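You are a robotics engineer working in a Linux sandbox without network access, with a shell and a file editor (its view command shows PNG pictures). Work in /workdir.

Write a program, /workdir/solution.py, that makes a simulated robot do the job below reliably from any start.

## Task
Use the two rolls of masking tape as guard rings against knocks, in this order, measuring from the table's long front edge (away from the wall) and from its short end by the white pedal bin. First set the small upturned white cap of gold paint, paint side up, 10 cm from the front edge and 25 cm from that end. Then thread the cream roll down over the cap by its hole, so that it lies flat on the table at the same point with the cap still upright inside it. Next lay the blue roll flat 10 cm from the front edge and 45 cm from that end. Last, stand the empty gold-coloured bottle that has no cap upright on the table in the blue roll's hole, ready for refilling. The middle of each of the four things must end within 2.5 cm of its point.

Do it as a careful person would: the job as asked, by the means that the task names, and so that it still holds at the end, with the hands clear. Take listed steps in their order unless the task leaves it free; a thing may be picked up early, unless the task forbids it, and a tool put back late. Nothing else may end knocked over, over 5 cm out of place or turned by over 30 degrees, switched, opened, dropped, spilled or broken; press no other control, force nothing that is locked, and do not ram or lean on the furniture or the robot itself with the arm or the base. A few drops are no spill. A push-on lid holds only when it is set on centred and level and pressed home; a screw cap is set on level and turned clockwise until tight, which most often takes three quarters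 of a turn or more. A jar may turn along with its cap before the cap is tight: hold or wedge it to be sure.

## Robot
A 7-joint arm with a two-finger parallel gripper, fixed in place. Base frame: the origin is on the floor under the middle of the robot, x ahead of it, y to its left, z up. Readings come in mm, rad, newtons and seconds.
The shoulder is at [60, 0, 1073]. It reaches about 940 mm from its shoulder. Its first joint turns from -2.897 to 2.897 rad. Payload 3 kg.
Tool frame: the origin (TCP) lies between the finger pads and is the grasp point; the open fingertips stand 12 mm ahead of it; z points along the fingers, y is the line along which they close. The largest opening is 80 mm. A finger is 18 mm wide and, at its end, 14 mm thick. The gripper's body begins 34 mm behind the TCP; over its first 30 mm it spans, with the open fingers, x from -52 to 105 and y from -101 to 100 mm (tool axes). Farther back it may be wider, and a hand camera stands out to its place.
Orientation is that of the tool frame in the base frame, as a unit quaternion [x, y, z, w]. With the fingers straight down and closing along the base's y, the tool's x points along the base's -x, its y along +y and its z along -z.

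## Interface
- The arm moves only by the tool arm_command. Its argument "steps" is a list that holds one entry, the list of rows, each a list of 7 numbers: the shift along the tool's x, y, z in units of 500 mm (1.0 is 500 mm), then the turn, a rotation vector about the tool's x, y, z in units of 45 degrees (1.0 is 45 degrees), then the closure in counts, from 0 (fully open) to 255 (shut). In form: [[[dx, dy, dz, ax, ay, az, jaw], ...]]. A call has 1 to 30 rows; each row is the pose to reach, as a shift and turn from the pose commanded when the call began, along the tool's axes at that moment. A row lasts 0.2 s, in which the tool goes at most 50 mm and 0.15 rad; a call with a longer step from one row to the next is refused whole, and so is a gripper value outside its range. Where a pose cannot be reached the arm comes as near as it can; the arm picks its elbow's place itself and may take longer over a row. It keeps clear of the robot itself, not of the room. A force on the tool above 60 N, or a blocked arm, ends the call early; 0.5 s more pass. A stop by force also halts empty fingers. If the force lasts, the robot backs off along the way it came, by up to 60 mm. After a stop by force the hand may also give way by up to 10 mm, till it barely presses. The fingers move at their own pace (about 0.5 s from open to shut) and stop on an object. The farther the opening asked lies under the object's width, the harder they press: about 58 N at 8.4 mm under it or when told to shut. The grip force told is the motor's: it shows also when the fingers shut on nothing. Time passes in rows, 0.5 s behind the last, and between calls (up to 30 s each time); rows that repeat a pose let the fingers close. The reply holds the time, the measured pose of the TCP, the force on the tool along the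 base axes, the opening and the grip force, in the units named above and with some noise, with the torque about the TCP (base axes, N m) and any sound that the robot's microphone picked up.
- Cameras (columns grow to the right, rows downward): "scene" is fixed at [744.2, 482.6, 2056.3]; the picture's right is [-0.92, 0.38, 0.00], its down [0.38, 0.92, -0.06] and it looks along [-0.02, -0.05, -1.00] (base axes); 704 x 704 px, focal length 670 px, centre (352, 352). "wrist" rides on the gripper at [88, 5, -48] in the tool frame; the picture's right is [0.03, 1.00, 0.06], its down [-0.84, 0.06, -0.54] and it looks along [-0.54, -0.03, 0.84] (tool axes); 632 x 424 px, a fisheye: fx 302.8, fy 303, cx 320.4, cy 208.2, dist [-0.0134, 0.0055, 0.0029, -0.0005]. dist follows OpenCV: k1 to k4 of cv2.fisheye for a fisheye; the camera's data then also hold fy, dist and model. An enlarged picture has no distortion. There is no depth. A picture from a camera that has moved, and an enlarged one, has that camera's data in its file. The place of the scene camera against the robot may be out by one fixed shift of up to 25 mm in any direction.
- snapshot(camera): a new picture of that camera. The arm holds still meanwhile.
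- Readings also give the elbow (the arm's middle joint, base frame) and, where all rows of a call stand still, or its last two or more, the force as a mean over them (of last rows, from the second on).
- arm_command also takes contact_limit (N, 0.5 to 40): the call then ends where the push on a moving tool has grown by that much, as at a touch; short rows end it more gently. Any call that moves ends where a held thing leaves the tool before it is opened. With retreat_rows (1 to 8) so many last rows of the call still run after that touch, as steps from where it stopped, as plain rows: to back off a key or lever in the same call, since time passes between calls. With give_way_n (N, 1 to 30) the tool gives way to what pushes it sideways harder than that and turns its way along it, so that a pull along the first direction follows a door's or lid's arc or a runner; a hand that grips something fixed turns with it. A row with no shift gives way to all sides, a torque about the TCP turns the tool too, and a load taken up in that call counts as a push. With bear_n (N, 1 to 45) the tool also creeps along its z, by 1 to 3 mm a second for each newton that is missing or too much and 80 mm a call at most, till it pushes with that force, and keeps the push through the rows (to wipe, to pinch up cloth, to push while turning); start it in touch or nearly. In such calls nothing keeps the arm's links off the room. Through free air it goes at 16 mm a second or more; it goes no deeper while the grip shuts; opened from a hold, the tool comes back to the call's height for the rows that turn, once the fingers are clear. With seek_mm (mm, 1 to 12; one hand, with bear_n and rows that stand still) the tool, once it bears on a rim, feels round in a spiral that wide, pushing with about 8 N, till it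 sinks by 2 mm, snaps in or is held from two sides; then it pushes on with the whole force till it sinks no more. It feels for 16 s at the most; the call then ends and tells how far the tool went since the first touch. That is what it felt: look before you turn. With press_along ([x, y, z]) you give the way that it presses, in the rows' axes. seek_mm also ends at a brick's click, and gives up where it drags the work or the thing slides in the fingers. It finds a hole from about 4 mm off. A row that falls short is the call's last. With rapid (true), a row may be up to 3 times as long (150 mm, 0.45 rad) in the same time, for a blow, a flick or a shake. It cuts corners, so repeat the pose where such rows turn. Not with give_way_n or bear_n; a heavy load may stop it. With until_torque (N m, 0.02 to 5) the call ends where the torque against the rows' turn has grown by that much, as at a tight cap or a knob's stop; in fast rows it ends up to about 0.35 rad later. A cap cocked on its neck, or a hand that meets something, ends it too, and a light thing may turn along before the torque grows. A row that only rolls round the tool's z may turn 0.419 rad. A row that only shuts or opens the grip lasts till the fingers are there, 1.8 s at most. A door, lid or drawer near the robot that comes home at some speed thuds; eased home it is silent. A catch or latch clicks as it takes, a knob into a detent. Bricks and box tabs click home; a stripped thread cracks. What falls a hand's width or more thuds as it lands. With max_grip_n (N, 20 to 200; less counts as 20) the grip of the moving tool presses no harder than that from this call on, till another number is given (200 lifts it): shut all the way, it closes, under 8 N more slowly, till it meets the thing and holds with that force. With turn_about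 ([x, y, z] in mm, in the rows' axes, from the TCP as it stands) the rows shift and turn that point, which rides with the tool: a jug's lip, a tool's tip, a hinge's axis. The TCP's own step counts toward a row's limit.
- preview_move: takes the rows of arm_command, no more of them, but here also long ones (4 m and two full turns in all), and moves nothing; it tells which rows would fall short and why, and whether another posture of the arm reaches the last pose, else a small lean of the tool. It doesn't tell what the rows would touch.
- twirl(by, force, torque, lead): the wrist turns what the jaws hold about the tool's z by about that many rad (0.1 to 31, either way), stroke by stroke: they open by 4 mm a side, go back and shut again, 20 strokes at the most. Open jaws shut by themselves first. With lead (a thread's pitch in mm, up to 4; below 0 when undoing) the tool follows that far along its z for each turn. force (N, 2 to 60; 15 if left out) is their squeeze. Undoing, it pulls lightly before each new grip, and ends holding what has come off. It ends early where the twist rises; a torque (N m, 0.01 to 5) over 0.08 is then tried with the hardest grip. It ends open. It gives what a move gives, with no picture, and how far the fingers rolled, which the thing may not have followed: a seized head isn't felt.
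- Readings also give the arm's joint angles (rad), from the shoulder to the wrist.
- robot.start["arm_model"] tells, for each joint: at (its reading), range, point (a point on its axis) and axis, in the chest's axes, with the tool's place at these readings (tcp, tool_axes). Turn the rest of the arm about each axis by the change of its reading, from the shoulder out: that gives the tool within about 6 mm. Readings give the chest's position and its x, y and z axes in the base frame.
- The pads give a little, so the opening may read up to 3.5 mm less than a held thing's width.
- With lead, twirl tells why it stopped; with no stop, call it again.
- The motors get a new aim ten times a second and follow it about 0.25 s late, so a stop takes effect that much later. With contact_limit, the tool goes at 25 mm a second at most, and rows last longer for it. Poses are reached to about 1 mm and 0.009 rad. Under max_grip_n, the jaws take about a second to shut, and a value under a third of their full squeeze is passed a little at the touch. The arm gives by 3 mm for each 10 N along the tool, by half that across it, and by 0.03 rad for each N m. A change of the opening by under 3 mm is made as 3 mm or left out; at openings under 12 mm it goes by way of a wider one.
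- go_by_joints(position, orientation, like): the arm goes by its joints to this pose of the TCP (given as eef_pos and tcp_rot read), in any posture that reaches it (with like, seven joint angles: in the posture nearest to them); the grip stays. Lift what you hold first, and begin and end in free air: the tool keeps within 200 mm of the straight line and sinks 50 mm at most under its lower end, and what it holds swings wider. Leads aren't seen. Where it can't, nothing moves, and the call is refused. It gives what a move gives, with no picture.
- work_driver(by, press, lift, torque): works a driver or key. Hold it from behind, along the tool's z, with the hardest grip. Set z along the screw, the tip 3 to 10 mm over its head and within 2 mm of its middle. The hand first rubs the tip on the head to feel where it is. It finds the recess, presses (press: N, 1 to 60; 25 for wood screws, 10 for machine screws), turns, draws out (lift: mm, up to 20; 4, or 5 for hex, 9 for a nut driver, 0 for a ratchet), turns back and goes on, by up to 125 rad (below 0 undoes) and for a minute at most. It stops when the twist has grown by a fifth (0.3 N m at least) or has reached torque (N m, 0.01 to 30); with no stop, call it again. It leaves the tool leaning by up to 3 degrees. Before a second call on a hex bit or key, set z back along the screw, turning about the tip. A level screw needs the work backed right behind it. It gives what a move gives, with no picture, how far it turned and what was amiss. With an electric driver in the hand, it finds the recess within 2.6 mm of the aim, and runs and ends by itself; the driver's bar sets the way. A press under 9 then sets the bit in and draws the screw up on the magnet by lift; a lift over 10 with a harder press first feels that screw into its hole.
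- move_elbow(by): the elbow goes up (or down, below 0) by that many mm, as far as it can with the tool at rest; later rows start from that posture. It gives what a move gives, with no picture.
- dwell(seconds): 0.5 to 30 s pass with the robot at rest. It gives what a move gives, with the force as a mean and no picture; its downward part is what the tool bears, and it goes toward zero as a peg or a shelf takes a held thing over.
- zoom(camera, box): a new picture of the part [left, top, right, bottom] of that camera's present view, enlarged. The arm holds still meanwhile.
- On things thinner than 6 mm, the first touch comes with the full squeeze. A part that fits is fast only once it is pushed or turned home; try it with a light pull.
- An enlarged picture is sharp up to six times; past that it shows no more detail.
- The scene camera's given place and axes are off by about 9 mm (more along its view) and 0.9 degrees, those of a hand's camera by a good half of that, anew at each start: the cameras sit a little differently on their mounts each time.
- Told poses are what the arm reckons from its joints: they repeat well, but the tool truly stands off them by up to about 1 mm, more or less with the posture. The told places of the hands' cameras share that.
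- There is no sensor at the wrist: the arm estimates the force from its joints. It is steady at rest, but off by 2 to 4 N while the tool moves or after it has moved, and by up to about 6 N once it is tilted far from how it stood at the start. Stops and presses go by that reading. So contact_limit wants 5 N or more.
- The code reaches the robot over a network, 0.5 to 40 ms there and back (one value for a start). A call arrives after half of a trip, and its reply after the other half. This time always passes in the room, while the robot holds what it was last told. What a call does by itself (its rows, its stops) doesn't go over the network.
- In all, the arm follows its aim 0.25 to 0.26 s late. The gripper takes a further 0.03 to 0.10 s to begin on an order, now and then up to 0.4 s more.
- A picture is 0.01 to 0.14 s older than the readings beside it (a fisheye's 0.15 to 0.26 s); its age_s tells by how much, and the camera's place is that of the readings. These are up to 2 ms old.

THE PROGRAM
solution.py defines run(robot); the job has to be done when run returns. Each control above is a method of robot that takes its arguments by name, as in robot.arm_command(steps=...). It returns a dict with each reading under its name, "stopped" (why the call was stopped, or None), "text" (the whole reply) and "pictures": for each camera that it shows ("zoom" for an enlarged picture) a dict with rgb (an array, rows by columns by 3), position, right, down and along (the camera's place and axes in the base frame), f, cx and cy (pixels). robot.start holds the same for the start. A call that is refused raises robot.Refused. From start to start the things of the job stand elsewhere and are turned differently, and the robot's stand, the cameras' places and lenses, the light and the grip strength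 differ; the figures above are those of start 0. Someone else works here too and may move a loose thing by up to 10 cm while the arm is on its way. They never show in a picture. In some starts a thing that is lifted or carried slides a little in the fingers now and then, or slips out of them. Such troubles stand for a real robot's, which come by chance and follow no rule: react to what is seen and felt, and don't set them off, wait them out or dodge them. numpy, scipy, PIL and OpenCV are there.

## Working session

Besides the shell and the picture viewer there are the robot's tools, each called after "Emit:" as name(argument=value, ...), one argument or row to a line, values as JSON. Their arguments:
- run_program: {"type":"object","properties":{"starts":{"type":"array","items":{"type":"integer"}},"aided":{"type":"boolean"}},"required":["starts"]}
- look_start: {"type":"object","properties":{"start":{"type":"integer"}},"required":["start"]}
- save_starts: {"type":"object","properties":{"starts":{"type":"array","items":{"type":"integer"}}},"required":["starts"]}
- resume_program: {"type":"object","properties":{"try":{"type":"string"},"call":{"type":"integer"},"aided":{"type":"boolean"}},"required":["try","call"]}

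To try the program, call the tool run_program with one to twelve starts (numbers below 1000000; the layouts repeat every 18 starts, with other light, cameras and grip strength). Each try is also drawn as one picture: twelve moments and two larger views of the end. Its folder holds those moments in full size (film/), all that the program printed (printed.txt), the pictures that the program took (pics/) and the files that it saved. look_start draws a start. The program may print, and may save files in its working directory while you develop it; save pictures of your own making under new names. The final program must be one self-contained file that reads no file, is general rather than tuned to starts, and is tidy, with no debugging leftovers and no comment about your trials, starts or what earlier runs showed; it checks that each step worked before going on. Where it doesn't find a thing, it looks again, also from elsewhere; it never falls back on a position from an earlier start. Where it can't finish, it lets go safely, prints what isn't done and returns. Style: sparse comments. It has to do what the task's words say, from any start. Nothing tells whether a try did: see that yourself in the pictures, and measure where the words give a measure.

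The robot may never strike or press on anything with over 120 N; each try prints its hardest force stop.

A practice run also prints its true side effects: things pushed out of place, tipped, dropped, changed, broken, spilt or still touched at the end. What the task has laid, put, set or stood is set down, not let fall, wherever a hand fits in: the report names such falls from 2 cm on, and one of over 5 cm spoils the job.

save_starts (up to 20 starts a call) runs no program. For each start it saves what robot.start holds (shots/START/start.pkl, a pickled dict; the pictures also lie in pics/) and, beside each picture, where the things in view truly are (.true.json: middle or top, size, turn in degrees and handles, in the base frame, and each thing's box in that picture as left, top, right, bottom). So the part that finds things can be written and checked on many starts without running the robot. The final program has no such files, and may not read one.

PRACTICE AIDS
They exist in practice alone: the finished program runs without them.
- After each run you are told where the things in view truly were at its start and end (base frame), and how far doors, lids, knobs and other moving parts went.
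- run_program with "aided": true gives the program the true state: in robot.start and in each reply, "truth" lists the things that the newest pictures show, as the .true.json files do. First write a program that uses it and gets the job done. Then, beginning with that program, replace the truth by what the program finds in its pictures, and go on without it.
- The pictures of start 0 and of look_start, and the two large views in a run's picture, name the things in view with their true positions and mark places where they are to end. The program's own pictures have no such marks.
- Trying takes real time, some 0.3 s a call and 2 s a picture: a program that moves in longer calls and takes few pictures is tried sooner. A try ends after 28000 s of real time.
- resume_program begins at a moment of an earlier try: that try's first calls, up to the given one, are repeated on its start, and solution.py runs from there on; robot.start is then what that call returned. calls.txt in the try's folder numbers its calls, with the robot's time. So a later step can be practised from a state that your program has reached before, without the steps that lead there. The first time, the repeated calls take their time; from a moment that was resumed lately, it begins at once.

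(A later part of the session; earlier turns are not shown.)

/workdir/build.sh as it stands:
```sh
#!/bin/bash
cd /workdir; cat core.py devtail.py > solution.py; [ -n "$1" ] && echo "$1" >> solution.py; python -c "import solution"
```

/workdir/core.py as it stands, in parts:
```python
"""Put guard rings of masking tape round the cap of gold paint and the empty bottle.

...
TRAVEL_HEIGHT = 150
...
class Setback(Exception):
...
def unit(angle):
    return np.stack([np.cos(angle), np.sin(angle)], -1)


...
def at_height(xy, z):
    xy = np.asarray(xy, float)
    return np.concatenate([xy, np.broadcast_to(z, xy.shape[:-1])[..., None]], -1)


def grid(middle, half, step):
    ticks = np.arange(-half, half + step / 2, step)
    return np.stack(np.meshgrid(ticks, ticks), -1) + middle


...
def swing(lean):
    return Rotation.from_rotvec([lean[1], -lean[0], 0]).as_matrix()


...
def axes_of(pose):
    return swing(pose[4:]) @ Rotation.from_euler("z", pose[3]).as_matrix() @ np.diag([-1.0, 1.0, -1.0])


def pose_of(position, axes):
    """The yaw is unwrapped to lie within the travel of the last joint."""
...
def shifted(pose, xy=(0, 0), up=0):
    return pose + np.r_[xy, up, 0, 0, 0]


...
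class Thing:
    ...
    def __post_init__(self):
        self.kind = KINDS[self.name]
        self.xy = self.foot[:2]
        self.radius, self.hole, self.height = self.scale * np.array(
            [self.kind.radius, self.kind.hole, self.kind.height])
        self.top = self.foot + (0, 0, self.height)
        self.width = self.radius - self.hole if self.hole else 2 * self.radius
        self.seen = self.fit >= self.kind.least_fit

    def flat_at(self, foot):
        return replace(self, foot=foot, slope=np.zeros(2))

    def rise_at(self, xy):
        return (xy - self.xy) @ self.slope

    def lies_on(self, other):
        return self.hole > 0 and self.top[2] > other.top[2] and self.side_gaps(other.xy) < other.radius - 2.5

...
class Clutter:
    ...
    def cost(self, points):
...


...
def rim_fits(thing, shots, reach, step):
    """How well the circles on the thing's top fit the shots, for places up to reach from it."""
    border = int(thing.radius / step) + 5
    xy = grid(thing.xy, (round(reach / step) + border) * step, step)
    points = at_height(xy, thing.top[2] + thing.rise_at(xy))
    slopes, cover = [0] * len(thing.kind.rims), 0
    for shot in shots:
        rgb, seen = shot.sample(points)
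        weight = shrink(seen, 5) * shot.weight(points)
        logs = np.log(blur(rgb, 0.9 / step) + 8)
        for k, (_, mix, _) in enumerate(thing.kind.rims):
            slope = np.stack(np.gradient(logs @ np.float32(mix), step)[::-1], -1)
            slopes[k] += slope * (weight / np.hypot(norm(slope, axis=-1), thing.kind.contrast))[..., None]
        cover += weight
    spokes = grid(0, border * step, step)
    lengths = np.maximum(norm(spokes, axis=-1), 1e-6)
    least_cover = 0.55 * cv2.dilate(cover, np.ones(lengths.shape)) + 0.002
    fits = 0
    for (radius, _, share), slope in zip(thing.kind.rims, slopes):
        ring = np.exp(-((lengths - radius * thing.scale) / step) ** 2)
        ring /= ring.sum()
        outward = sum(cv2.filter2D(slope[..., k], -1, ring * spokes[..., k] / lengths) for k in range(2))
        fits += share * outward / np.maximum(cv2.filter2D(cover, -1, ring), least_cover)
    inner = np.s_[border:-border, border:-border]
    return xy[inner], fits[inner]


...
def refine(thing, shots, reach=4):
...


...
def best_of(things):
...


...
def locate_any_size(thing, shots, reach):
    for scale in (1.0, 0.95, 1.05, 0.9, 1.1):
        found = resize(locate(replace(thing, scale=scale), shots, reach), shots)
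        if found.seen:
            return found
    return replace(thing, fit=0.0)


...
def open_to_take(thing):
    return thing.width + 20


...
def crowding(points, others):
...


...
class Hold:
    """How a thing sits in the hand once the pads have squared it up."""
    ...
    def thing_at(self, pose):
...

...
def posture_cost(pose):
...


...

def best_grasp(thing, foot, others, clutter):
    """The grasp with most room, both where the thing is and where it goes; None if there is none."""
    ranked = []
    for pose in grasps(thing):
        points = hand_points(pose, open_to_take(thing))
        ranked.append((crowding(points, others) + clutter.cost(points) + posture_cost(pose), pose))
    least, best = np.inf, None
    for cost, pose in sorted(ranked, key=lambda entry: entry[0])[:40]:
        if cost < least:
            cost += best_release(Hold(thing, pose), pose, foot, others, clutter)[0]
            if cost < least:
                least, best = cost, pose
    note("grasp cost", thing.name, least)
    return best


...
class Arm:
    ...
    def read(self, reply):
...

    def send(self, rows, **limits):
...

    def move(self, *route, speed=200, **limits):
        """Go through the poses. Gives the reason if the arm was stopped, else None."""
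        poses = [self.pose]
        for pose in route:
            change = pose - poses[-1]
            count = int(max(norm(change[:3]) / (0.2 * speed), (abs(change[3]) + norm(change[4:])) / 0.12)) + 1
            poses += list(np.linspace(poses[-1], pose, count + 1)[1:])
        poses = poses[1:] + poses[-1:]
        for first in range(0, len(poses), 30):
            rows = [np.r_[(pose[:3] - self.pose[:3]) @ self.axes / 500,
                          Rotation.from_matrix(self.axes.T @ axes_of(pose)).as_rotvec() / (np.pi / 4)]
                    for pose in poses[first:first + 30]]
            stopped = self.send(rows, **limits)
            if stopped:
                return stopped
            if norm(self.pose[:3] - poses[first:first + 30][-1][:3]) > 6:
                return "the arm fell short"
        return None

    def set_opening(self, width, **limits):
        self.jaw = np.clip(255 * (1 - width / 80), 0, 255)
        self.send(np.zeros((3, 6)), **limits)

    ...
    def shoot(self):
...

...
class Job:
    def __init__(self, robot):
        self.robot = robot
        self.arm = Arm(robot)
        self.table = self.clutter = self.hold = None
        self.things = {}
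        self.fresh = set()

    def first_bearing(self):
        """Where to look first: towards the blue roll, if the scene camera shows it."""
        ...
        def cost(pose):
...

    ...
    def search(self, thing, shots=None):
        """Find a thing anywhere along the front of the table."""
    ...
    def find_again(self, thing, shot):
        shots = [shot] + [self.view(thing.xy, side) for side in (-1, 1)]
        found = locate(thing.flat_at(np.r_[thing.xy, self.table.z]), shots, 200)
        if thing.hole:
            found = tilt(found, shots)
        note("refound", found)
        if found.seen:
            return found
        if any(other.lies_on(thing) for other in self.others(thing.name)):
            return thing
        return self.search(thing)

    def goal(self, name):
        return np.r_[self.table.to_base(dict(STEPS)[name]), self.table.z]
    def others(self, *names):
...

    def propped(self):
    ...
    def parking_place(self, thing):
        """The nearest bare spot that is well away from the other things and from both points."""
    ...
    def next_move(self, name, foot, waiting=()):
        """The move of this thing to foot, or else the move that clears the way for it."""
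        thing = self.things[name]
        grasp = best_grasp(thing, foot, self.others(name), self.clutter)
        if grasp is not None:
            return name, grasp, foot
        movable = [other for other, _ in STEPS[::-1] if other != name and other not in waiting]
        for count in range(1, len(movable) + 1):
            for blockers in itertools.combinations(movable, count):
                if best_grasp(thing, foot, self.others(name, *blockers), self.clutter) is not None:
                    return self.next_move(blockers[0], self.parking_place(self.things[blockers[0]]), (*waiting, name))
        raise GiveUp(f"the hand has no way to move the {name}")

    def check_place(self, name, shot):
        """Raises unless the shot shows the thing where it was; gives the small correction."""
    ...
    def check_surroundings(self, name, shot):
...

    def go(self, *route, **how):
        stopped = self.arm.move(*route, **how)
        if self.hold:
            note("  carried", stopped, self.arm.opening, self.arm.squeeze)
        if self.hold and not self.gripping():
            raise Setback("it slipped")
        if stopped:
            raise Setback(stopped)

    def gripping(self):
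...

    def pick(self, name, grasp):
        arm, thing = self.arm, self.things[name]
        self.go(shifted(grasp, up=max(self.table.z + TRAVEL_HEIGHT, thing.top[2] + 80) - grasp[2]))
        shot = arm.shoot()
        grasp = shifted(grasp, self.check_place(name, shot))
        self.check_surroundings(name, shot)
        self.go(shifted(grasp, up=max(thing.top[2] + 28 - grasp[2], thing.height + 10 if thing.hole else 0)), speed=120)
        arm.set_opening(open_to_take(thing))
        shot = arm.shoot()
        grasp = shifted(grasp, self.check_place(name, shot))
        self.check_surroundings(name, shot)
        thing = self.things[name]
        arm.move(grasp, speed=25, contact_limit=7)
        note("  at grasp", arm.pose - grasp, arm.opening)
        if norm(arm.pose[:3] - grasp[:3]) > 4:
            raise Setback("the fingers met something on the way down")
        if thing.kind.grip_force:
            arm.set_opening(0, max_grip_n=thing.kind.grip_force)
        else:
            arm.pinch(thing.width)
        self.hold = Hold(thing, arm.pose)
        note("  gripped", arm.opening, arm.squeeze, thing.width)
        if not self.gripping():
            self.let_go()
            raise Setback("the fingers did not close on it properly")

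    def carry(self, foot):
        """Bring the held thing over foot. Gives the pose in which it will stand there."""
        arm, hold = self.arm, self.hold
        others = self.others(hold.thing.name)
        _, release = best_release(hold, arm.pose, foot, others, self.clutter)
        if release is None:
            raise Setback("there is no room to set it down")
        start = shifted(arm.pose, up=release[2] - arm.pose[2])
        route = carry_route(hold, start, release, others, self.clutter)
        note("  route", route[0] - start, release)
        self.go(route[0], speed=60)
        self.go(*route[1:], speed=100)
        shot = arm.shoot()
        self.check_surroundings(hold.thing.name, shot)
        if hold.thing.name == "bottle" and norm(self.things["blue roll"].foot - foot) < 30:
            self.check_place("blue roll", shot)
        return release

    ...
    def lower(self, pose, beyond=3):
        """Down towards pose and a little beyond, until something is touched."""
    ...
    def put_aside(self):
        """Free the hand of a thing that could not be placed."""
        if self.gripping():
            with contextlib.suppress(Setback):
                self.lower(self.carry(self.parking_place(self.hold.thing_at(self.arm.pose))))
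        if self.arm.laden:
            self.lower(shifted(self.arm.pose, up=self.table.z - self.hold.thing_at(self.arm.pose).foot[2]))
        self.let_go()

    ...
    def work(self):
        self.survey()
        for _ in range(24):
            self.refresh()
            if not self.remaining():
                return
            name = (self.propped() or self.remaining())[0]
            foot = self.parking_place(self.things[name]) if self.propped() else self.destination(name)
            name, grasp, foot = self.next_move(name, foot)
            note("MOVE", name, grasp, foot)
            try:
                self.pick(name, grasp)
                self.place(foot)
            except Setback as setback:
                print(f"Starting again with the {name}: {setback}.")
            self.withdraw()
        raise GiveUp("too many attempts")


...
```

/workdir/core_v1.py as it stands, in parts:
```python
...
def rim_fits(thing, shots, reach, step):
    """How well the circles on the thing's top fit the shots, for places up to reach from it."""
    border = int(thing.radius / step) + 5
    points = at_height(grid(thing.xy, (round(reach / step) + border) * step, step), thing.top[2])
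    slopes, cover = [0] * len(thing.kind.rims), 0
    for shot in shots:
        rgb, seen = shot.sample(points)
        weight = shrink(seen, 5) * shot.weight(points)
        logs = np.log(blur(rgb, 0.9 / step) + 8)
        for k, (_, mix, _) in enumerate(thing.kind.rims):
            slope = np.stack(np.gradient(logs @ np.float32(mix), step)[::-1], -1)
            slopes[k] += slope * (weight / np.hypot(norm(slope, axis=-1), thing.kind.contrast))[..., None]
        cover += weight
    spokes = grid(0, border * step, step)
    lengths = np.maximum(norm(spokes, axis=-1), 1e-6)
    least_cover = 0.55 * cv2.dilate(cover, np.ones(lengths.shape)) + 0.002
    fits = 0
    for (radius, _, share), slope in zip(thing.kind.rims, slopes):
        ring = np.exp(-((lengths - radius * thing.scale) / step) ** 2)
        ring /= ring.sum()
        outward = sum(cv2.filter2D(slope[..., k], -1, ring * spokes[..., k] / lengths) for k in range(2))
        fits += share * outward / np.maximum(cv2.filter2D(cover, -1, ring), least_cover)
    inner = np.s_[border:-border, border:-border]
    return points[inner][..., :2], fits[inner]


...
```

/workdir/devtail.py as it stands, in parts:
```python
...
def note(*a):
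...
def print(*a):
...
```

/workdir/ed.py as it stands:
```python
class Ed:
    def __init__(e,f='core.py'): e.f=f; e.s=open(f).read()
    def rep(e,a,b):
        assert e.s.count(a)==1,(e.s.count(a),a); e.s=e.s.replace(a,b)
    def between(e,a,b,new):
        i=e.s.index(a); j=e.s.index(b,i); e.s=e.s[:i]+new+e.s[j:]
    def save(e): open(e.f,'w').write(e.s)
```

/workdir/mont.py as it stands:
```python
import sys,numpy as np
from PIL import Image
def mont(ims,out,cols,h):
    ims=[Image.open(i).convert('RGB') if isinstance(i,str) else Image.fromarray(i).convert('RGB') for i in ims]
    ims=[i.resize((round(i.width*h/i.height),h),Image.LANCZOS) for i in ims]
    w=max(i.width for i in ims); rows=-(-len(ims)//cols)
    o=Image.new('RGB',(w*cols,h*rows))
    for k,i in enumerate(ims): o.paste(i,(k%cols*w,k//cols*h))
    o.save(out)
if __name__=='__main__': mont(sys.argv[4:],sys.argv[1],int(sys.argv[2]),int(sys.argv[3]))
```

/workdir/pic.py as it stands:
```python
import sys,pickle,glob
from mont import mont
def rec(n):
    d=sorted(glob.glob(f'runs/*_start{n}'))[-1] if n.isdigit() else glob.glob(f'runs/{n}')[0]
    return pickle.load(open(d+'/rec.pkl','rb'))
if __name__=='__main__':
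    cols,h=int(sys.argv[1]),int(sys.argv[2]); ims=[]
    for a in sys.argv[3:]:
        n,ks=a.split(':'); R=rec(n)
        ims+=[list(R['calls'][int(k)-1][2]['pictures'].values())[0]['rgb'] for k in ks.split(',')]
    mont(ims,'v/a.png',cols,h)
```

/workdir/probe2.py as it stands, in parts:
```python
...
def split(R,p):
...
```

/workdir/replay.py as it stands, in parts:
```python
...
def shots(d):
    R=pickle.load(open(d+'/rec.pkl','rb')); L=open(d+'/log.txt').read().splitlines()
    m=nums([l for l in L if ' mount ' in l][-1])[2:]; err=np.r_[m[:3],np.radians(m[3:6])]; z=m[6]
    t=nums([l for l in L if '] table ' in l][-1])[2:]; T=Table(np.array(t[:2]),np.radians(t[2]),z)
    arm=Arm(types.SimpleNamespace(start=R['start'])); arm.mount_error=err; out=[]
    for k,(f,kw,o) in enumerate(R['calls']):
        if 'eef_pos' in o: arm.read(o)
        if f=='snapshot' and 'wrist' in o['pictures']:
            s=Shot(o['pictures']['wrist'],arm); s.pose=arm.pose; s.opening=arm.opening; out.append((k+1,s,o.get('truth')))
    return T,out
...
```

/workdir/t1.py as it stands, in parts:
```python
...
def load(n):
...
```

```bash
cd /workdir && grep -A22 INJECTED runs/020_start4/log.txt | cut -c1-150; echo; awk '/MOVE bottle/{c++} c>=1 && c<=2' runs/020_start7/log.txt | grep -v view| cut -c1-150; echo; awk '/MOVE bottle/{c++} c>=1' runs/020_start3/log.txt | grep -v view | cut -c1-150; echo;  awk '/MOVE blue/{c++} c>=1' runs/020_start9/log.txt | grep -v view | cut -c1-150|head -32
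```

```text
[64 23] INJECTED SLIP 31.91 7
[65 23]     TRUE cap [285. 402. 775.] tilt 0 tool [ 8.51  7.89 50.72] 
[65 23]     TRUE cream roll [259. 434. 790.] tilt 12 tool [ 0.69 48.38 35.74] 
[65 23]   carried the arm fell short 0.00 21.20
[65 23] PRINT Starting again with the cream roll: it slipped.
[70 23]   view cap [265.69 426.97 765.7 ] s=1.016 fit=0.00 1.00
[70 23]   view cream roll [258.53 437.15 765.7 ] s=1.008 fit=0.80 1.00
[72 23]   view blue roll [666.7  518.28 765.7 ] s=1.000 fit=0.96 1.00
[72 23]   view bottle [529.   553.18 765.7 ] s=0.992 fit=0.87 1.00
[74 23]   view cap [265.69 426.97 765.7 ] s=1.016 fit=0.00 1.00
[74 23]   view cream roll [257.83 437.15 765.7 ] s=1.008 fit=0.78 1.00
[76 23]   view cap [265.69 426.97 765.7 ] s=1.016 fit=0.00 1.00
[76 23]   view cream roll [255.73 435.05 765.7 ] s=1.008 fit=0.74 1.00
[76 24]   view bottle [529.   553.18 765.7 ] s=0.992 fit=0.00 0.39
[78 24]   view cap [265.69 426.97 765.7 ] s=1.016 fit=0.00 1.00
[78 24]   view cream roll [258.53 434.35 765.7 ] s=1.008 fit=0.65 1.00
[78 24] refound cap [281.09 430.47 765.7 ] s=1.016 fit=0.19
[103 32] PRINT Stopped: the cap was not found upright on the table. Not done: blue roll, bottle.
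[103 32] END cap [265.69 426.97 765.7 ] s=1.016 fit=0.92 uv [250.21 101.51]
[103 32] END cream roll [255.73 435.05 765.7 ] s=1.008 fit=0.74 uv [240.66 110.08]
[103 32] END blue roll [666.7  518.28 765.7 ] s=1.000 fit=0.96 uv [655.33 172.4 ]
[103 32] END bottle [529.   553.18 765.7 ] s=0.992 fit=0.87 uv [519.57 214.23]

[170 36] MOVE bottle [739.42 555.22 820.91   0.86   0.38   0.44] [500.13 416.34 752.1 ]
[172 36]   close bottle [739.08 555.05 752.1 ] s=0.992 fit=0.95 [-1.4 -1.4]
[175 36]   close bottle [740.48 556.45 752.1 ] s=0.992 fit=0.45 [1.4 1.4]
[175 36] PRINT Starting again with the bottle: the bottle is not where it was.
[181 36] grasp cost bottle 67.94
[181 36] MOVE bottle [739.42 554.52 820.91   0.86   0.38   0.44] [499.43 416.34 752.1 ]
[183 36]   close bottle [739.08 553.65 752.1 ] s=0.992 fit=0.95 [-1.4 -2.1]
[186 37]   close bottle [741.88 557.15 752.1 ] s=0.992 fit=0.44 [2.8 3.5]
[186 37] PRINT Starting again with the bottle: the bottle is not where it was.
[192 37] grasp cost bottle 67.95

[170 32] MOVE bottle [384.16 528.88 826.63   1.54   0.     0.  ] [517.62 413.58 761.4 ]
[172 32]   close bottle [384.16 528.18 761.4 ] s=0.992 fit=0.86 [-0.  -0.7]
[175 32]   close bottle [384.16 528.18 761.4 ] s=0.992 fit=0.80 [0. 0.]
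[176 32]   at grasp [-0.06  0.02 -0.33  0.   -0.01 -0.  ] 57.00
[179 32]   gripped 36.40 4.30 36.70
[179 33]   route [ 0.    0.   40.06  0.    0.    0.  ] [517.87 413.4  826.2    1.55   0.     0.  ]
[180 33]     TRUE bottle [384. 528. 850.] tilt 0 tool [-0.1   0.15 17.1 ] 
[180 33]   carried None 36.40 4.80
[181 33] STOP stopped in row 6: the held thing left the tool; the commanded pose is now the measured one [0.4, 0.1, 0.5]
[181 33]     TRUE bottle [452. 470. 848.] tilt 0 tool [ 0.32 -0.18 17.8 ] 
[181 33]   carried stopped in row 6: the held thing left the tool; the commanded pose is now the measured one 35.90 3.30
[181 33] PRINT Starting again with the bottle: stopped in row 6: the held thing left the tool; the commanded pose is now the measured one.
[181 33]   route [ 0.    0.   40.27  0.    0.    0.  ] [165.95 518.65 826.2    1.55   0.     0.  ]
[182 33]   carried None 35.90 2.90
[183 33]     TRUE bottle [166. 519. 850.] tilt 0 tool [ 0.    0.15 17.7 ] 
[183 33]   carried None 35.90 3.20
[185 33]     TRUE bottle [165. 518. 818.] tilt 1 tool [ 0.37  0.69 17.4 ] 
[186 33] STOP stopped in row 9: the force on the tool changed by as much as was asked; the commanded pose now lies on the row's line, as far along as 
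[186 33]     TRUE bottle [166. 519. 809.] tilt 0 tool [ 0.18  0.02 17.8 ] 
[186 33]   touch [ 0.05  0.55  0.6   0.    0.   -0.  ]
[187 33] STOP stopped in row 3: the force on the tool changed by as much as was asked; the commanded pose now lies on the row's line, as far along as 
[187 33]   touch [0.1 0.2 0.6 0.  0.  0. ]
[195 34] grasp cost bottle 9.13
[195 34] MOVE bottle [166.73 520.27 826.63   1.72   0.     0.  ] [516.92 412.88 761.4 ]
[197 34]   close bottle [166.73 519.57 761.4 ] s=0.992 fit=0.86 [-0.  -0.7]
[200 34]   close bottle [166.73 520.27 761.4 ] s=0.992 fit=0.82 [-0.   0.7]
[201 34]   at grasp [-0.13  0.53  0.27 -0.   -0.    0.  ] 57.00
[204 34]   gripped 36.60 5.90 36.70
[204 34]   route [ 0.    0.   40.26  0.    0.    0.  ] [516.79 413.41 826.9    1.71  -0.     0.  ]
[205 34]     TRUE bottle [167. 519. 849.] tilt 0 tool [ 1.99 -0.12 17.79] 
[205 34]   carried None 36.60 6.00
[206 34]     TRUE bottle [517. 412. 850.] tilt 0 tool [ 1.2  -0.24 18.1 ] 
[206 34]   carried None 36.60 5.90
[207 35]   close blue roll [517.62 412.88 761.4 ] s=1.022 fit=0.79 [0.7 0. ]
[208 35]     TRUE bottle [517. 412. 819.] tilt 0 tool [ 1.24  0.17 17.4 ] 
[209 35]     TRUE bottle [518. 413. 809.] tilt 0 tool [ 0.95  0.03 17.7 ] 
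[209 35]   touch [ 1.11  0.49 -0.2   0.    0.    0.  ]
[215 35] PRINT Done: the cap stands in the cream roll and the bottle in the blue roll, each at its point.
[215 35] END cap [322.4  412.91 761.4 ] s=1.008 fit=0.95 uv [255.96 102.99]
[215 35] END cream roll [315.62 406.66 761.4 ] s=1.030 fit=0.97 uv [249.14  96.79]
[215 35] END blue roll [517.62 413.58 761.4 ] s=1.022 fit=0.97 uv [451.18 102.29]
[215 35] END bottle [518.05 412.67 761.4 ] s=0.992 fit=0.85 uv [451.6  101.39]

[72 27] MOVE blue roll [575.08 441.28 781.7    2.09   0.     0.  ] [539.59 426.58 766.2 ]
[74 27]   close blue roll [616.99 464.58 766.2 ] s=0.984 fit=0.98 [1.4 0. ]
[77 27]   close blue roll [616.29 465.28 766.2 ] s=0.984 fit=0.94 [-0.7  0.7]
[78 27]   at grasp [ 0.22  0.52  0.1  -0.   -0.   -0.  ] 38.70
[79 27]   gripped 17.60 37.00 18.70
[79 27]   route [ 0.  0. 25.  0.  0.  0.] [499.2 403.8 781.9   2.1   0.   -0. ]
[80 27]     TRUE blue roll [617. 464. 782.] tilt 3 tool [  1.24 -46.21  25.08] 
[80 27]   carried None 17.20 38.50
[81 27]     TRUE blue roll [539. 425. 782.] tilt 3 tool [  1.9  -45.34  25.13] 
[81 27]   carried None 17.20 39.00
[83 27] STOP stopped in row 4: the force on the tool changed by as much as was asked; the commanded pose now lies on the row's line, as far along as t
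[83 27]     TRUE blue roll [540. 426. 778.] tilt 0 tool [  1.51 -46.33  22.21] 
[83 27]   touch [ 0.   0.  18.1  0.   0.   0. ]
[83 27] PRINT Starting again with the blue roll: it met something on the way down.
[83 28]   route [ 0.  0. 25.  0.  0.  0.] [729.37 399.62 781.9    2.1    0.    -0.  ]
[84 28]     TRUE blue roll [540. 426. 785.] tilt 0 tool [  1.8  -46.67  22.01] 
[84 28]   carried None 16.90 37.40
[85 28]     TRUE blue roll [771. 420. 783.] tilt 0 tool [  2.21 -46.53  22.65] 
[85 28]   carried None 16.90 36.80
[87 28] STOP stopped in row 4: the force on the tool changed by as much as was asked; the commanded pose now lies on the row's line, as far along as t
[87 28]     TRUE blue roll [772. 421. 778.] tilt 0 tool [  2.3  -46.63  21.82] 
[87 28]   touch [ 1.23 -0.02 18.1  -0.   -0.    0.  ]
[88 28] STOP stopped in row 2: the force on the tool changed by as much as was asked; the commanded pose now lies on the row's line, as far along as t
[88 28]   touch [ 0.1   0.1  17.92  0.    0.    0.  ]
[96 29] grasp cost blue roll 14.47
[96 29] MOVE blue roll [730.84 396.51 781.7    2.1    0.     0.  ] [539.59 426.58 766.2 ]
[98 29]   close blue roll [772.48 420.99 766.2 ] s=0.984 fit=0.98 [1.4 0.7]
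[101 29]   close blue roll [771.78 420.29 766.2 ] s=0.984 fit=0.95 [-0.7 -0.7]
[102 29]   at grasp [ 0.76  0.29  0.    0.   -0.    0.  ] 38.70
[103 29]     TRUE blue roll [773. 419. 778.] tilt 0 tool [  1.94 -46.36   3.63] 
[103 29]   gripped 16.30 35.30 18.70
[103 29]   route [ 0.  0. 25.  0.  0.  0.] [500.01 403.19 781.6    2.11  -0.     0.  ]
```

```bash
cd /workdir && python pic.py 3 424 020_start7:172,175 020_start9:82,106 020_start4:70 020_start3:207
```

```text
(no output)
```

View /workdir/v/a.png

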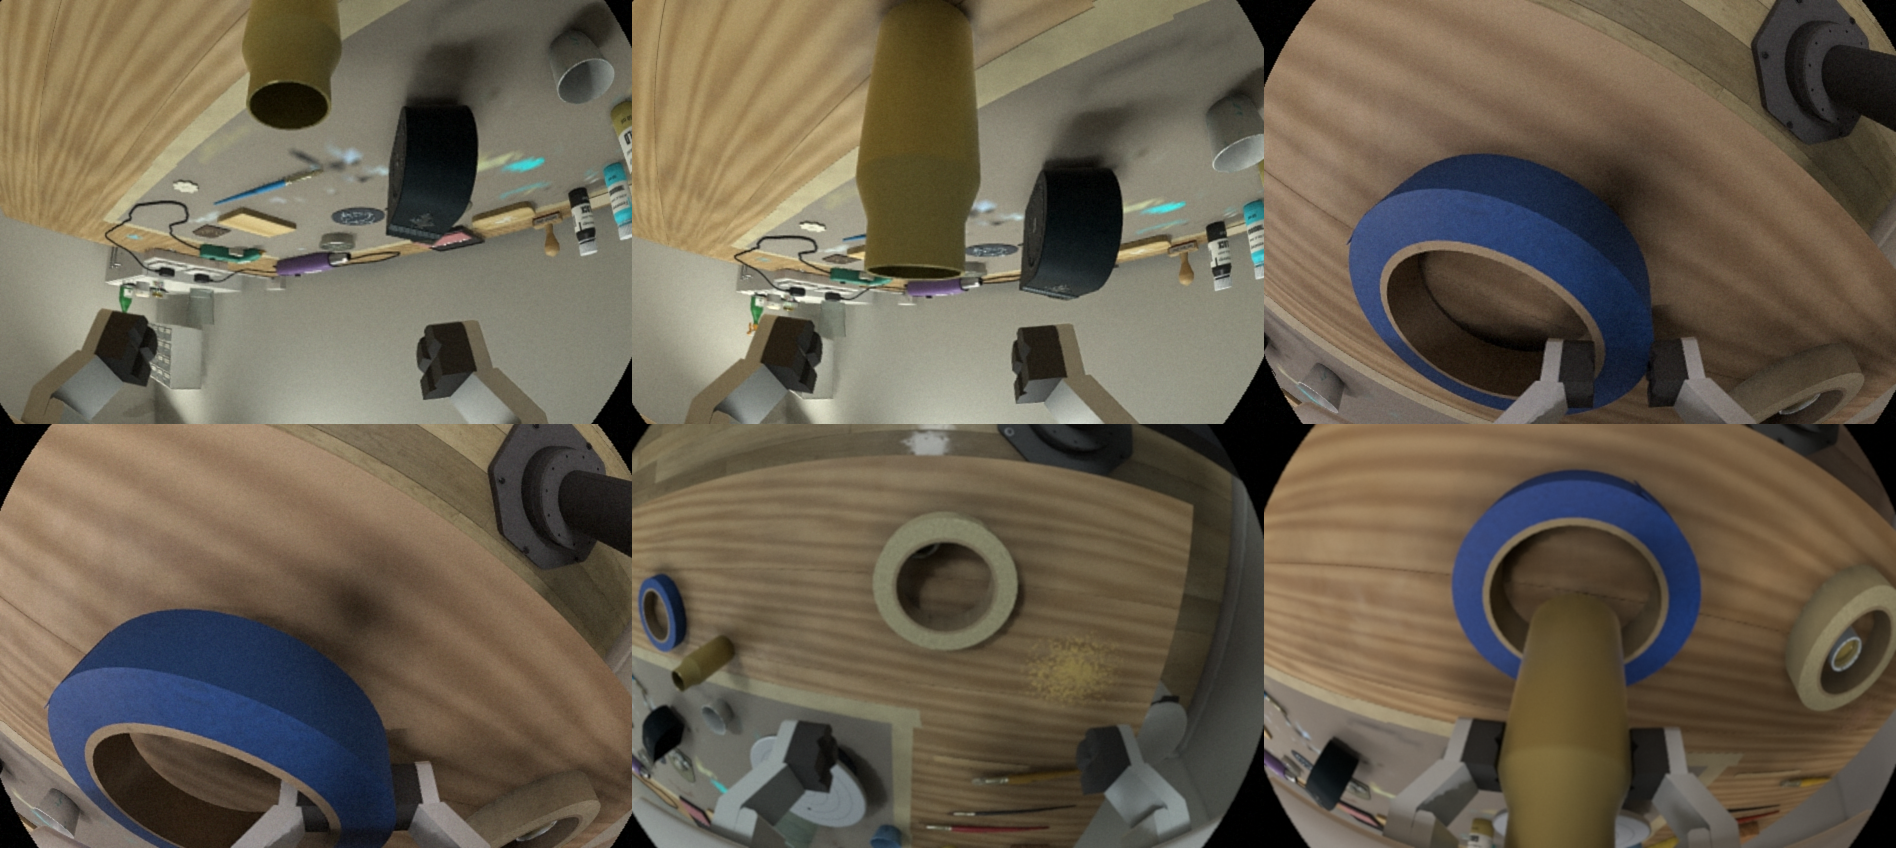

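```bash
cd /workdir && cat replay.py && cat > t7.py <<'E'
import glob,sys,re,pickle
import numpy as np
import core; from core import *
core.note=lambda *a:None
from replay import shots
for d in sorted(glob.glob('runs/020*'))+sorted(glob.glob('runs/005*'))+['runs/006_start17','runs/006_start31','runs/006_start14','runs/006_start16']:
    L=open(d+'/log.txt').read().splitlines(); table,S=shots(d); S={c:(s,t) for c,s,t in S}; R=pickle.load(open(d+'/rec.pkl','rb'))
    for i,l in enumerate(L):
        n=int(l[1:].split()[0]) if l.startswith('[') else 0
        m=re.search(r'close (\w+ roll) \[(.*?)\] s=([\d.]+)',l)
        if m: th=Thing(m[1],np.array([float(x) for x in m[2].split()]),float(m[3]))
        if 'MOVE' in l: name=l.split('MOVE ')[1][:5]; 
        if 'gripped' in l and name in('cream','blue '):
            o=R['calls'][n-1][2]; hold=Hold(th,pose_of(np.array(o['eef_pos']),Rotation.from_quat(o['tcp_rot']).as_matrix())); k=n+3
            if k in S and R['calls'][k-2][2]['opening']>5 and th.foot[2]<table.z+3:
                o=R['calls'][k-2][2]; held=hold.thing_at(pose_of(np.array(o['eef_pos']),Rotation.from_quat(o['tcp_rot']).as_matrix()))
                t=min([t for t in o['truth'] if t['name']=='masking tape'],key=lambda t:norm(np.array(t['centre'])-held.foot))
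                print(d[5:],name,'true slide %.0f tilt %d'%(held.foot[2]+held.height/2-t['centre'][2],t['tilt']),' '.join('%.2f'%refine(replace(held,foot=held.foot-(0,0,dz)),[S[k][0]],3).fit for dz in range(0,28,3)))
E
python t7.py
```

```text
"""Offline access to recorded runs: shots(dir) yields (call number, Shot, truth)."""
import pickle,re,glob,types,builtins,sys
import numpy as np
builtins.note=lambda *a:None
import core
from core import *
np.set_printoptions(precision=2,suppress=True,linewidth=170)
def nums(s): return [float(x) for x in re.findall(r'-?\d+\.?\d*',s)]
def shots(d):
    R=pickle.load(open(d+'/rec.pkl','rb')); L=open(d+'/log.txt').read().splitlines()
    m=nums([l for l in L if ' mount ' in l][-1])[2:]; err=np.r_[m[:3],np.radians(m[3:6])]; z=m[6]
    t=nums([l for l in L if '] table ' in l][-1])[2:]; T=Table(np.array(t[:2]),np.radians(t[2]),z)
    arm=Arm(types.SimpleNamespace(start=R['start'])); arm.mount_error=err; out=[]
    for k,(f,kw,o) in enumerate(R['calls']):
        if 'eef_pos' in o: arm.read(o)
        if f=='snapshot' and 'wrist' in o['pictures']:
            s=Shot(o['pictures']['wrist'],arm); s.pose=arm.pose; s.opening=arm.opening; out.append((k+1,s,o.get('truth')))
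    return T,out
def true_things(truth,z):
    o=[]; r=[t for t in truth if t['name']=='masking tape']
    for t in truth:
        n='cap' if 'upturned' in t['name'] else 'bottle' if 'empty' in t['name'] else (('cream roll','blue roll')[r[1] is t] if len(r)==2 else None) if t['name']=='masking tape' else None
        if n and abs(t['foot_top_z'][0]-z)<3 and t['tilt']<3: o.append(Thing(n,np.r_[t['centre'][:2],z],t['size'][0]/2/KINDS[n].radius))
    return o
020_start1 cream true slide 1 tilt 0 0.58 0.49 0.27 0.20 0.20 0.14 0.17 0.22 0.21 0.22
020_start1 blue  true slide 1 tilt 0 0.64 0.41 0.13 0.12 0.09 0.12 0.17 0.18 0.16 0.09
020_start10 cream true slide 0 tilt 0 0.38 0.38 0.14 0.09 0.07 0.09 0.11 0.22 0.26 0.16
020_start10 blue  true slide 0 tilt 0 0.42 0.31 0.10 0.09 0.06 0.08 0.09 0.16 0.17 0.15
020_start12 cream true slide 0 tilt 0 0.57 0.57 0.36 0.15 0.14 0.10 0.13 0.17 0.15 0.15
020_start12 blue  true slide 0 tilt 0 0.51 0.53 0.25 0.17 0.21 0.22 0.22 0.22 0.16 0.14
020_start15 cream true slide 0 tilt 0 0.51 0.47 0.20 0.12 0.11 0.10 0.21 0.31 0.24 0.33
020_start15 blue  true slide 0 tilt 0 0.54 0.22 0.11 0.11 0.09 0.10 0.14 0.16 0.12 0.13
020_start3 cream true slide 1 tilt 0 0.50 0.35 0.13 0.09 0.08 0.08 0.16 0.22 0.27 0.18
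020_start3 blue  true slide -0 tilt 0 0.54 0.35 0.11 0.12 0.15 0.17 0.15 0.14 0.13 0.09
020_start7 cream true slide 1 tilt 0 0.32 0.27 0.11 0.08 0.07 0.07 0.11 0.19 0.18 0.25
020_start7 cream true slide 0 tilt 0 0.41 0.39 0.30 0.16 0.18 0.20 0.17 0.23 0.20 0.24
020_start7 blue  true slide 0 tilt 0 0.34 0.25 0.06 0.09 0.09 0.05 0.08 0.12 0.13 0.12
020_start9 blue  true slide 22 tilt 3 0.00 0.00 0.00 0.00 0.00 0.17 0.43 0.76 0.91 0.88
020_start9 blue  true slide 1 tilt 0 0.67 0.69 0.24 0.12 0.12 0.12 0.09 0.12 0.10 0.08
005_start1 cream true slide 1 tilt 1 0.55 0.40 0.20 0.18 0.16 0.18 0.24 0.28 0.27 0.15
005_start1 blue  true slide 1 tilt 0 0.64 0.59 0.14 0.13 0.10 0.11 0.18 0.18 0.17 0.12
005_start13 cream true slide 0 tilt 1 0.43 0.40 0.22 0.18 0.15 0.17 0.24 0.34 0.32 0.33
005_start13 blue  true slide 12 tilt 14 0.11 0.24 0.28 0.26 0.17 0.13 0.34 0.45 0.42 0.27
005_start4 cream true slide 4 tilt 1 0.24 0.36 0.40 0.23 0.21 0.22 0.20 0.19 0.25 0.24
005_start4 blue  true slide -0 tilt 0 0.61 0.40 0.11 0.11 0.14 0.14 0.14 0.16 0.11 0.10
005_start5 cream true slide -0 tilt 0 0.29 0.21 0.15 0.15 0.15 0.12 0.09 0.14 0.13 0.07
005_start5 blue  true slide 4 tilt 5 0.31 0.33 0.49 0.52 0.27 0.09 0.15 0.12 0.12 0.13
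005_start7 cream true slide 0 tilt 0 0.33 0.19 0.07 0.10 0.17 0.23 0.22 0.23 0.13 0.18
005_start7 blue  true slide 1 tilt 0 0.31 0.25 0.08 0.10 0.08 0.06 0.12 0.13 0.12 0.10
005_start8 cream true slide 0 tilt 0 0.55 0.51 0.20 0.12 0.10 0.07 0.15 0.15 0.16 0.14
005_start8 blue  true slide 2 tilt 1 0.46 0.66 0.29 0.11 0.12 0.12 0.14 0.14 0.14 0.10
006_start17 cream true slide -0 tilt 0 0.60 0.56 0.28 0.13 0.12 0.09 0.20 0.25 0.18 0.28
006_start17 blue  true slide -0 tilt 0 0.65 0.67 0.29 0.13 0.14 0.19 0.17 0.15 0.12 0.11
006_start31 blue  true slide 1 tilt 0 0.49 0.48 0.09 0.09 0.11 0.11 0.17 0.20 0.20 0.18
006_start14 cream true slide 2 tilt 3 0.16 0.30 0.26 0.14 0.08 0.09 0.09 0.13 0.06 0.08
006_start14 blue  true slide 1 tilt 0 0.57 0.50 0.14 0.14 0.16 0.16 0.17 0.16 0.14 0.08
006_start16 cream true slide 3 tilt 2 0.37 0.50 0.43 0.23 0.21 0.20 0.26 0.33 0.21 0.27
006_start16 blue  true slide 1 tilt 0 0.56 0.40 0.13 0.13 0.12 0.13 0.15 0.15 0.07 0.13
```

```bash
cd /workdir && python - <<'E'
from ed import Ed
e=Ed()
e.rep("""        self.seen = self.fit >= self.kind.least_fit
""","""        self.seen, self.clear = self.fit >= self.kind.least_fit, self.fit >= self.kind.least_fit + 0.17
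""")
e.rep("""    xy = grid(thing.xy, (round(reach / step) + border) * step, step)
    points = at_height(xy, thing.top[2] + thing.rise_at(xy))
""","""    points = thing.top + grid(0, (round(reach / step) + border) * step, step) @ swing(thing.slope).T[:2]
""")
e.rep("return xy[inner], fits[inner]","return points[inner][..., :2], fits[inner]")
e.rep("""                if found.seen:
                    self.things[name] = found""","""                if found.clear:
                    self.things[name] = found""")
e.between("""        if any(other.lies_on(thing) for other""","""        return self.search(thing)

""","""        if thing.name == "cap" and self.propped():
            roll = self.things[self.propped()[0]]
            under_high_side = roll.xy + 0.8 * roll.radius * unit(np.arctan2(*roll.slope[::-1]))
            return thing.flat_at(np.r_[under_high_side, self.table.z]) if roll.slope.any() else thing
""")
e.between("""        for first in range(0, len(poses), 30):""","""    def set_opening""","""        while poses:
            batch = np.array(poses[:30])
            stopped = self.send([self.row_to(pose) for pose in batch], **limits)
            misses = norm(batch[:, :3] - self.pose[:3], axis=1)
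            # A lightly held thing that settles in the fingers is reported as lost.
            if stopped and not ("left the tool" in stopped and self.laden):
                return stopped
            if not stopped and misses[-1] > 6:
                return "the arm fell short"
            poses = poses[np.argmin(misses) + 1 if stopped else 30:]
        return None

    def row_to(self, pose):
        turn = Rotation.from_matrix(self.axes.T @ axes_of(pose)).as_rotvec()
        return np.r_[(pose[:3] - self.pose[:3]) @ self.axes / 500, turn / (np.pi / 4)]

""")
e.between("""    def pick(self""","""        thing = self.things[name]
        arm.move(grasp""","""    def pick(self, name, grasp):
        arm, thing = self.arm, self.things[name]
        camera_above = (axes_of(grasp) @ arm.eye)[2]
        low = max(thing.top[2] + 28, thing.top[2] + 65 - camera_above, grasp[2] + 36)
        for z, opening in ((max(self.table.z + TRAVEL_HEIGHT, low + 40), 80), (low, open_to_take(thing))):
            self.go(shifted(grasp, up=z - grasp[2]), speed=160)
            arm.set_opening(opening)
            shot = arm.shoot()
            grasp = shifted(grasp, self.check_place(name, shot))
            self.check_surroundings(name, shot)
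""")
e.rep("""    def go(self, *route""","""    def check_slide(self):
        held, shots = self.hold.thing_at(self.arm.pose), [self.arm.shoot()]
        sunk = best_of(refine(held.flat_at(held.foot - (0, 0, depth)), shots, 3) for depth in range(9, 28, 3))
        note("  slide", sunk.fit)
        if sunk.fit > 0.6:
            raise Setback("it slid down in the fingers")

    def go(self, *route""")
e.rep("""        self.go(route[0], speed=60)
""","""        self.go(route[0], speed=60)
        if hold.thing.name == "cream roll":
            self.check_slide()
""")
e.between("""        if self.gripping():
            with contextlib""","""        if self.arm.laden:
            self.lower(""","""        held = self.hold.thing_at(self.arm.pose)
        if self.gripping() and any(norm(t.xy - held.xy) < t.radius + held.radius + 5 for t in self.others(held.name)):
            with contextlib.suppress(Setback):
                self.carry(self.parking_place(held))
""")
e.rep("def best_grasp(thing, foot, others, clutter):","def best_grasp(thing, foot, others, clutter, failed=()):")
e.rep("""        ranked.append((crowding(points, others) + clutter.cost(points) + posture_cost(pose), pose))
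""","""        repeats = sum(norm((pose - other)[:4] * (1, 1, 1, 40)) < 15 for other in failed)
        ranked.append((crowding(points, others) + clutter.cost(points) + posture_cost(pose) + 15 * repeats, pose))
""")
e.rep("grasp = best_grasp(thing, foot, self.others(name), self.clutter)","grasp = best_grasp(thing, foot, self.others(name), self.clutter, self.failed_grasps)")
e.rep("""        self.fresh = set()
""","""        self.fresh = set()
        self.failed_grasps = []
""")
e.rep("""                print(f"Starting again with the {name}: {setback}.")
""","""                print(f"Starting again with the {name}: {setback}.")
                self.failed_grasps.append(grasp)
""")
e.save()
E
./build.sh 'INJECT = ("cream roll", "cap", (22, 55))'
```

```text
(no output)
```

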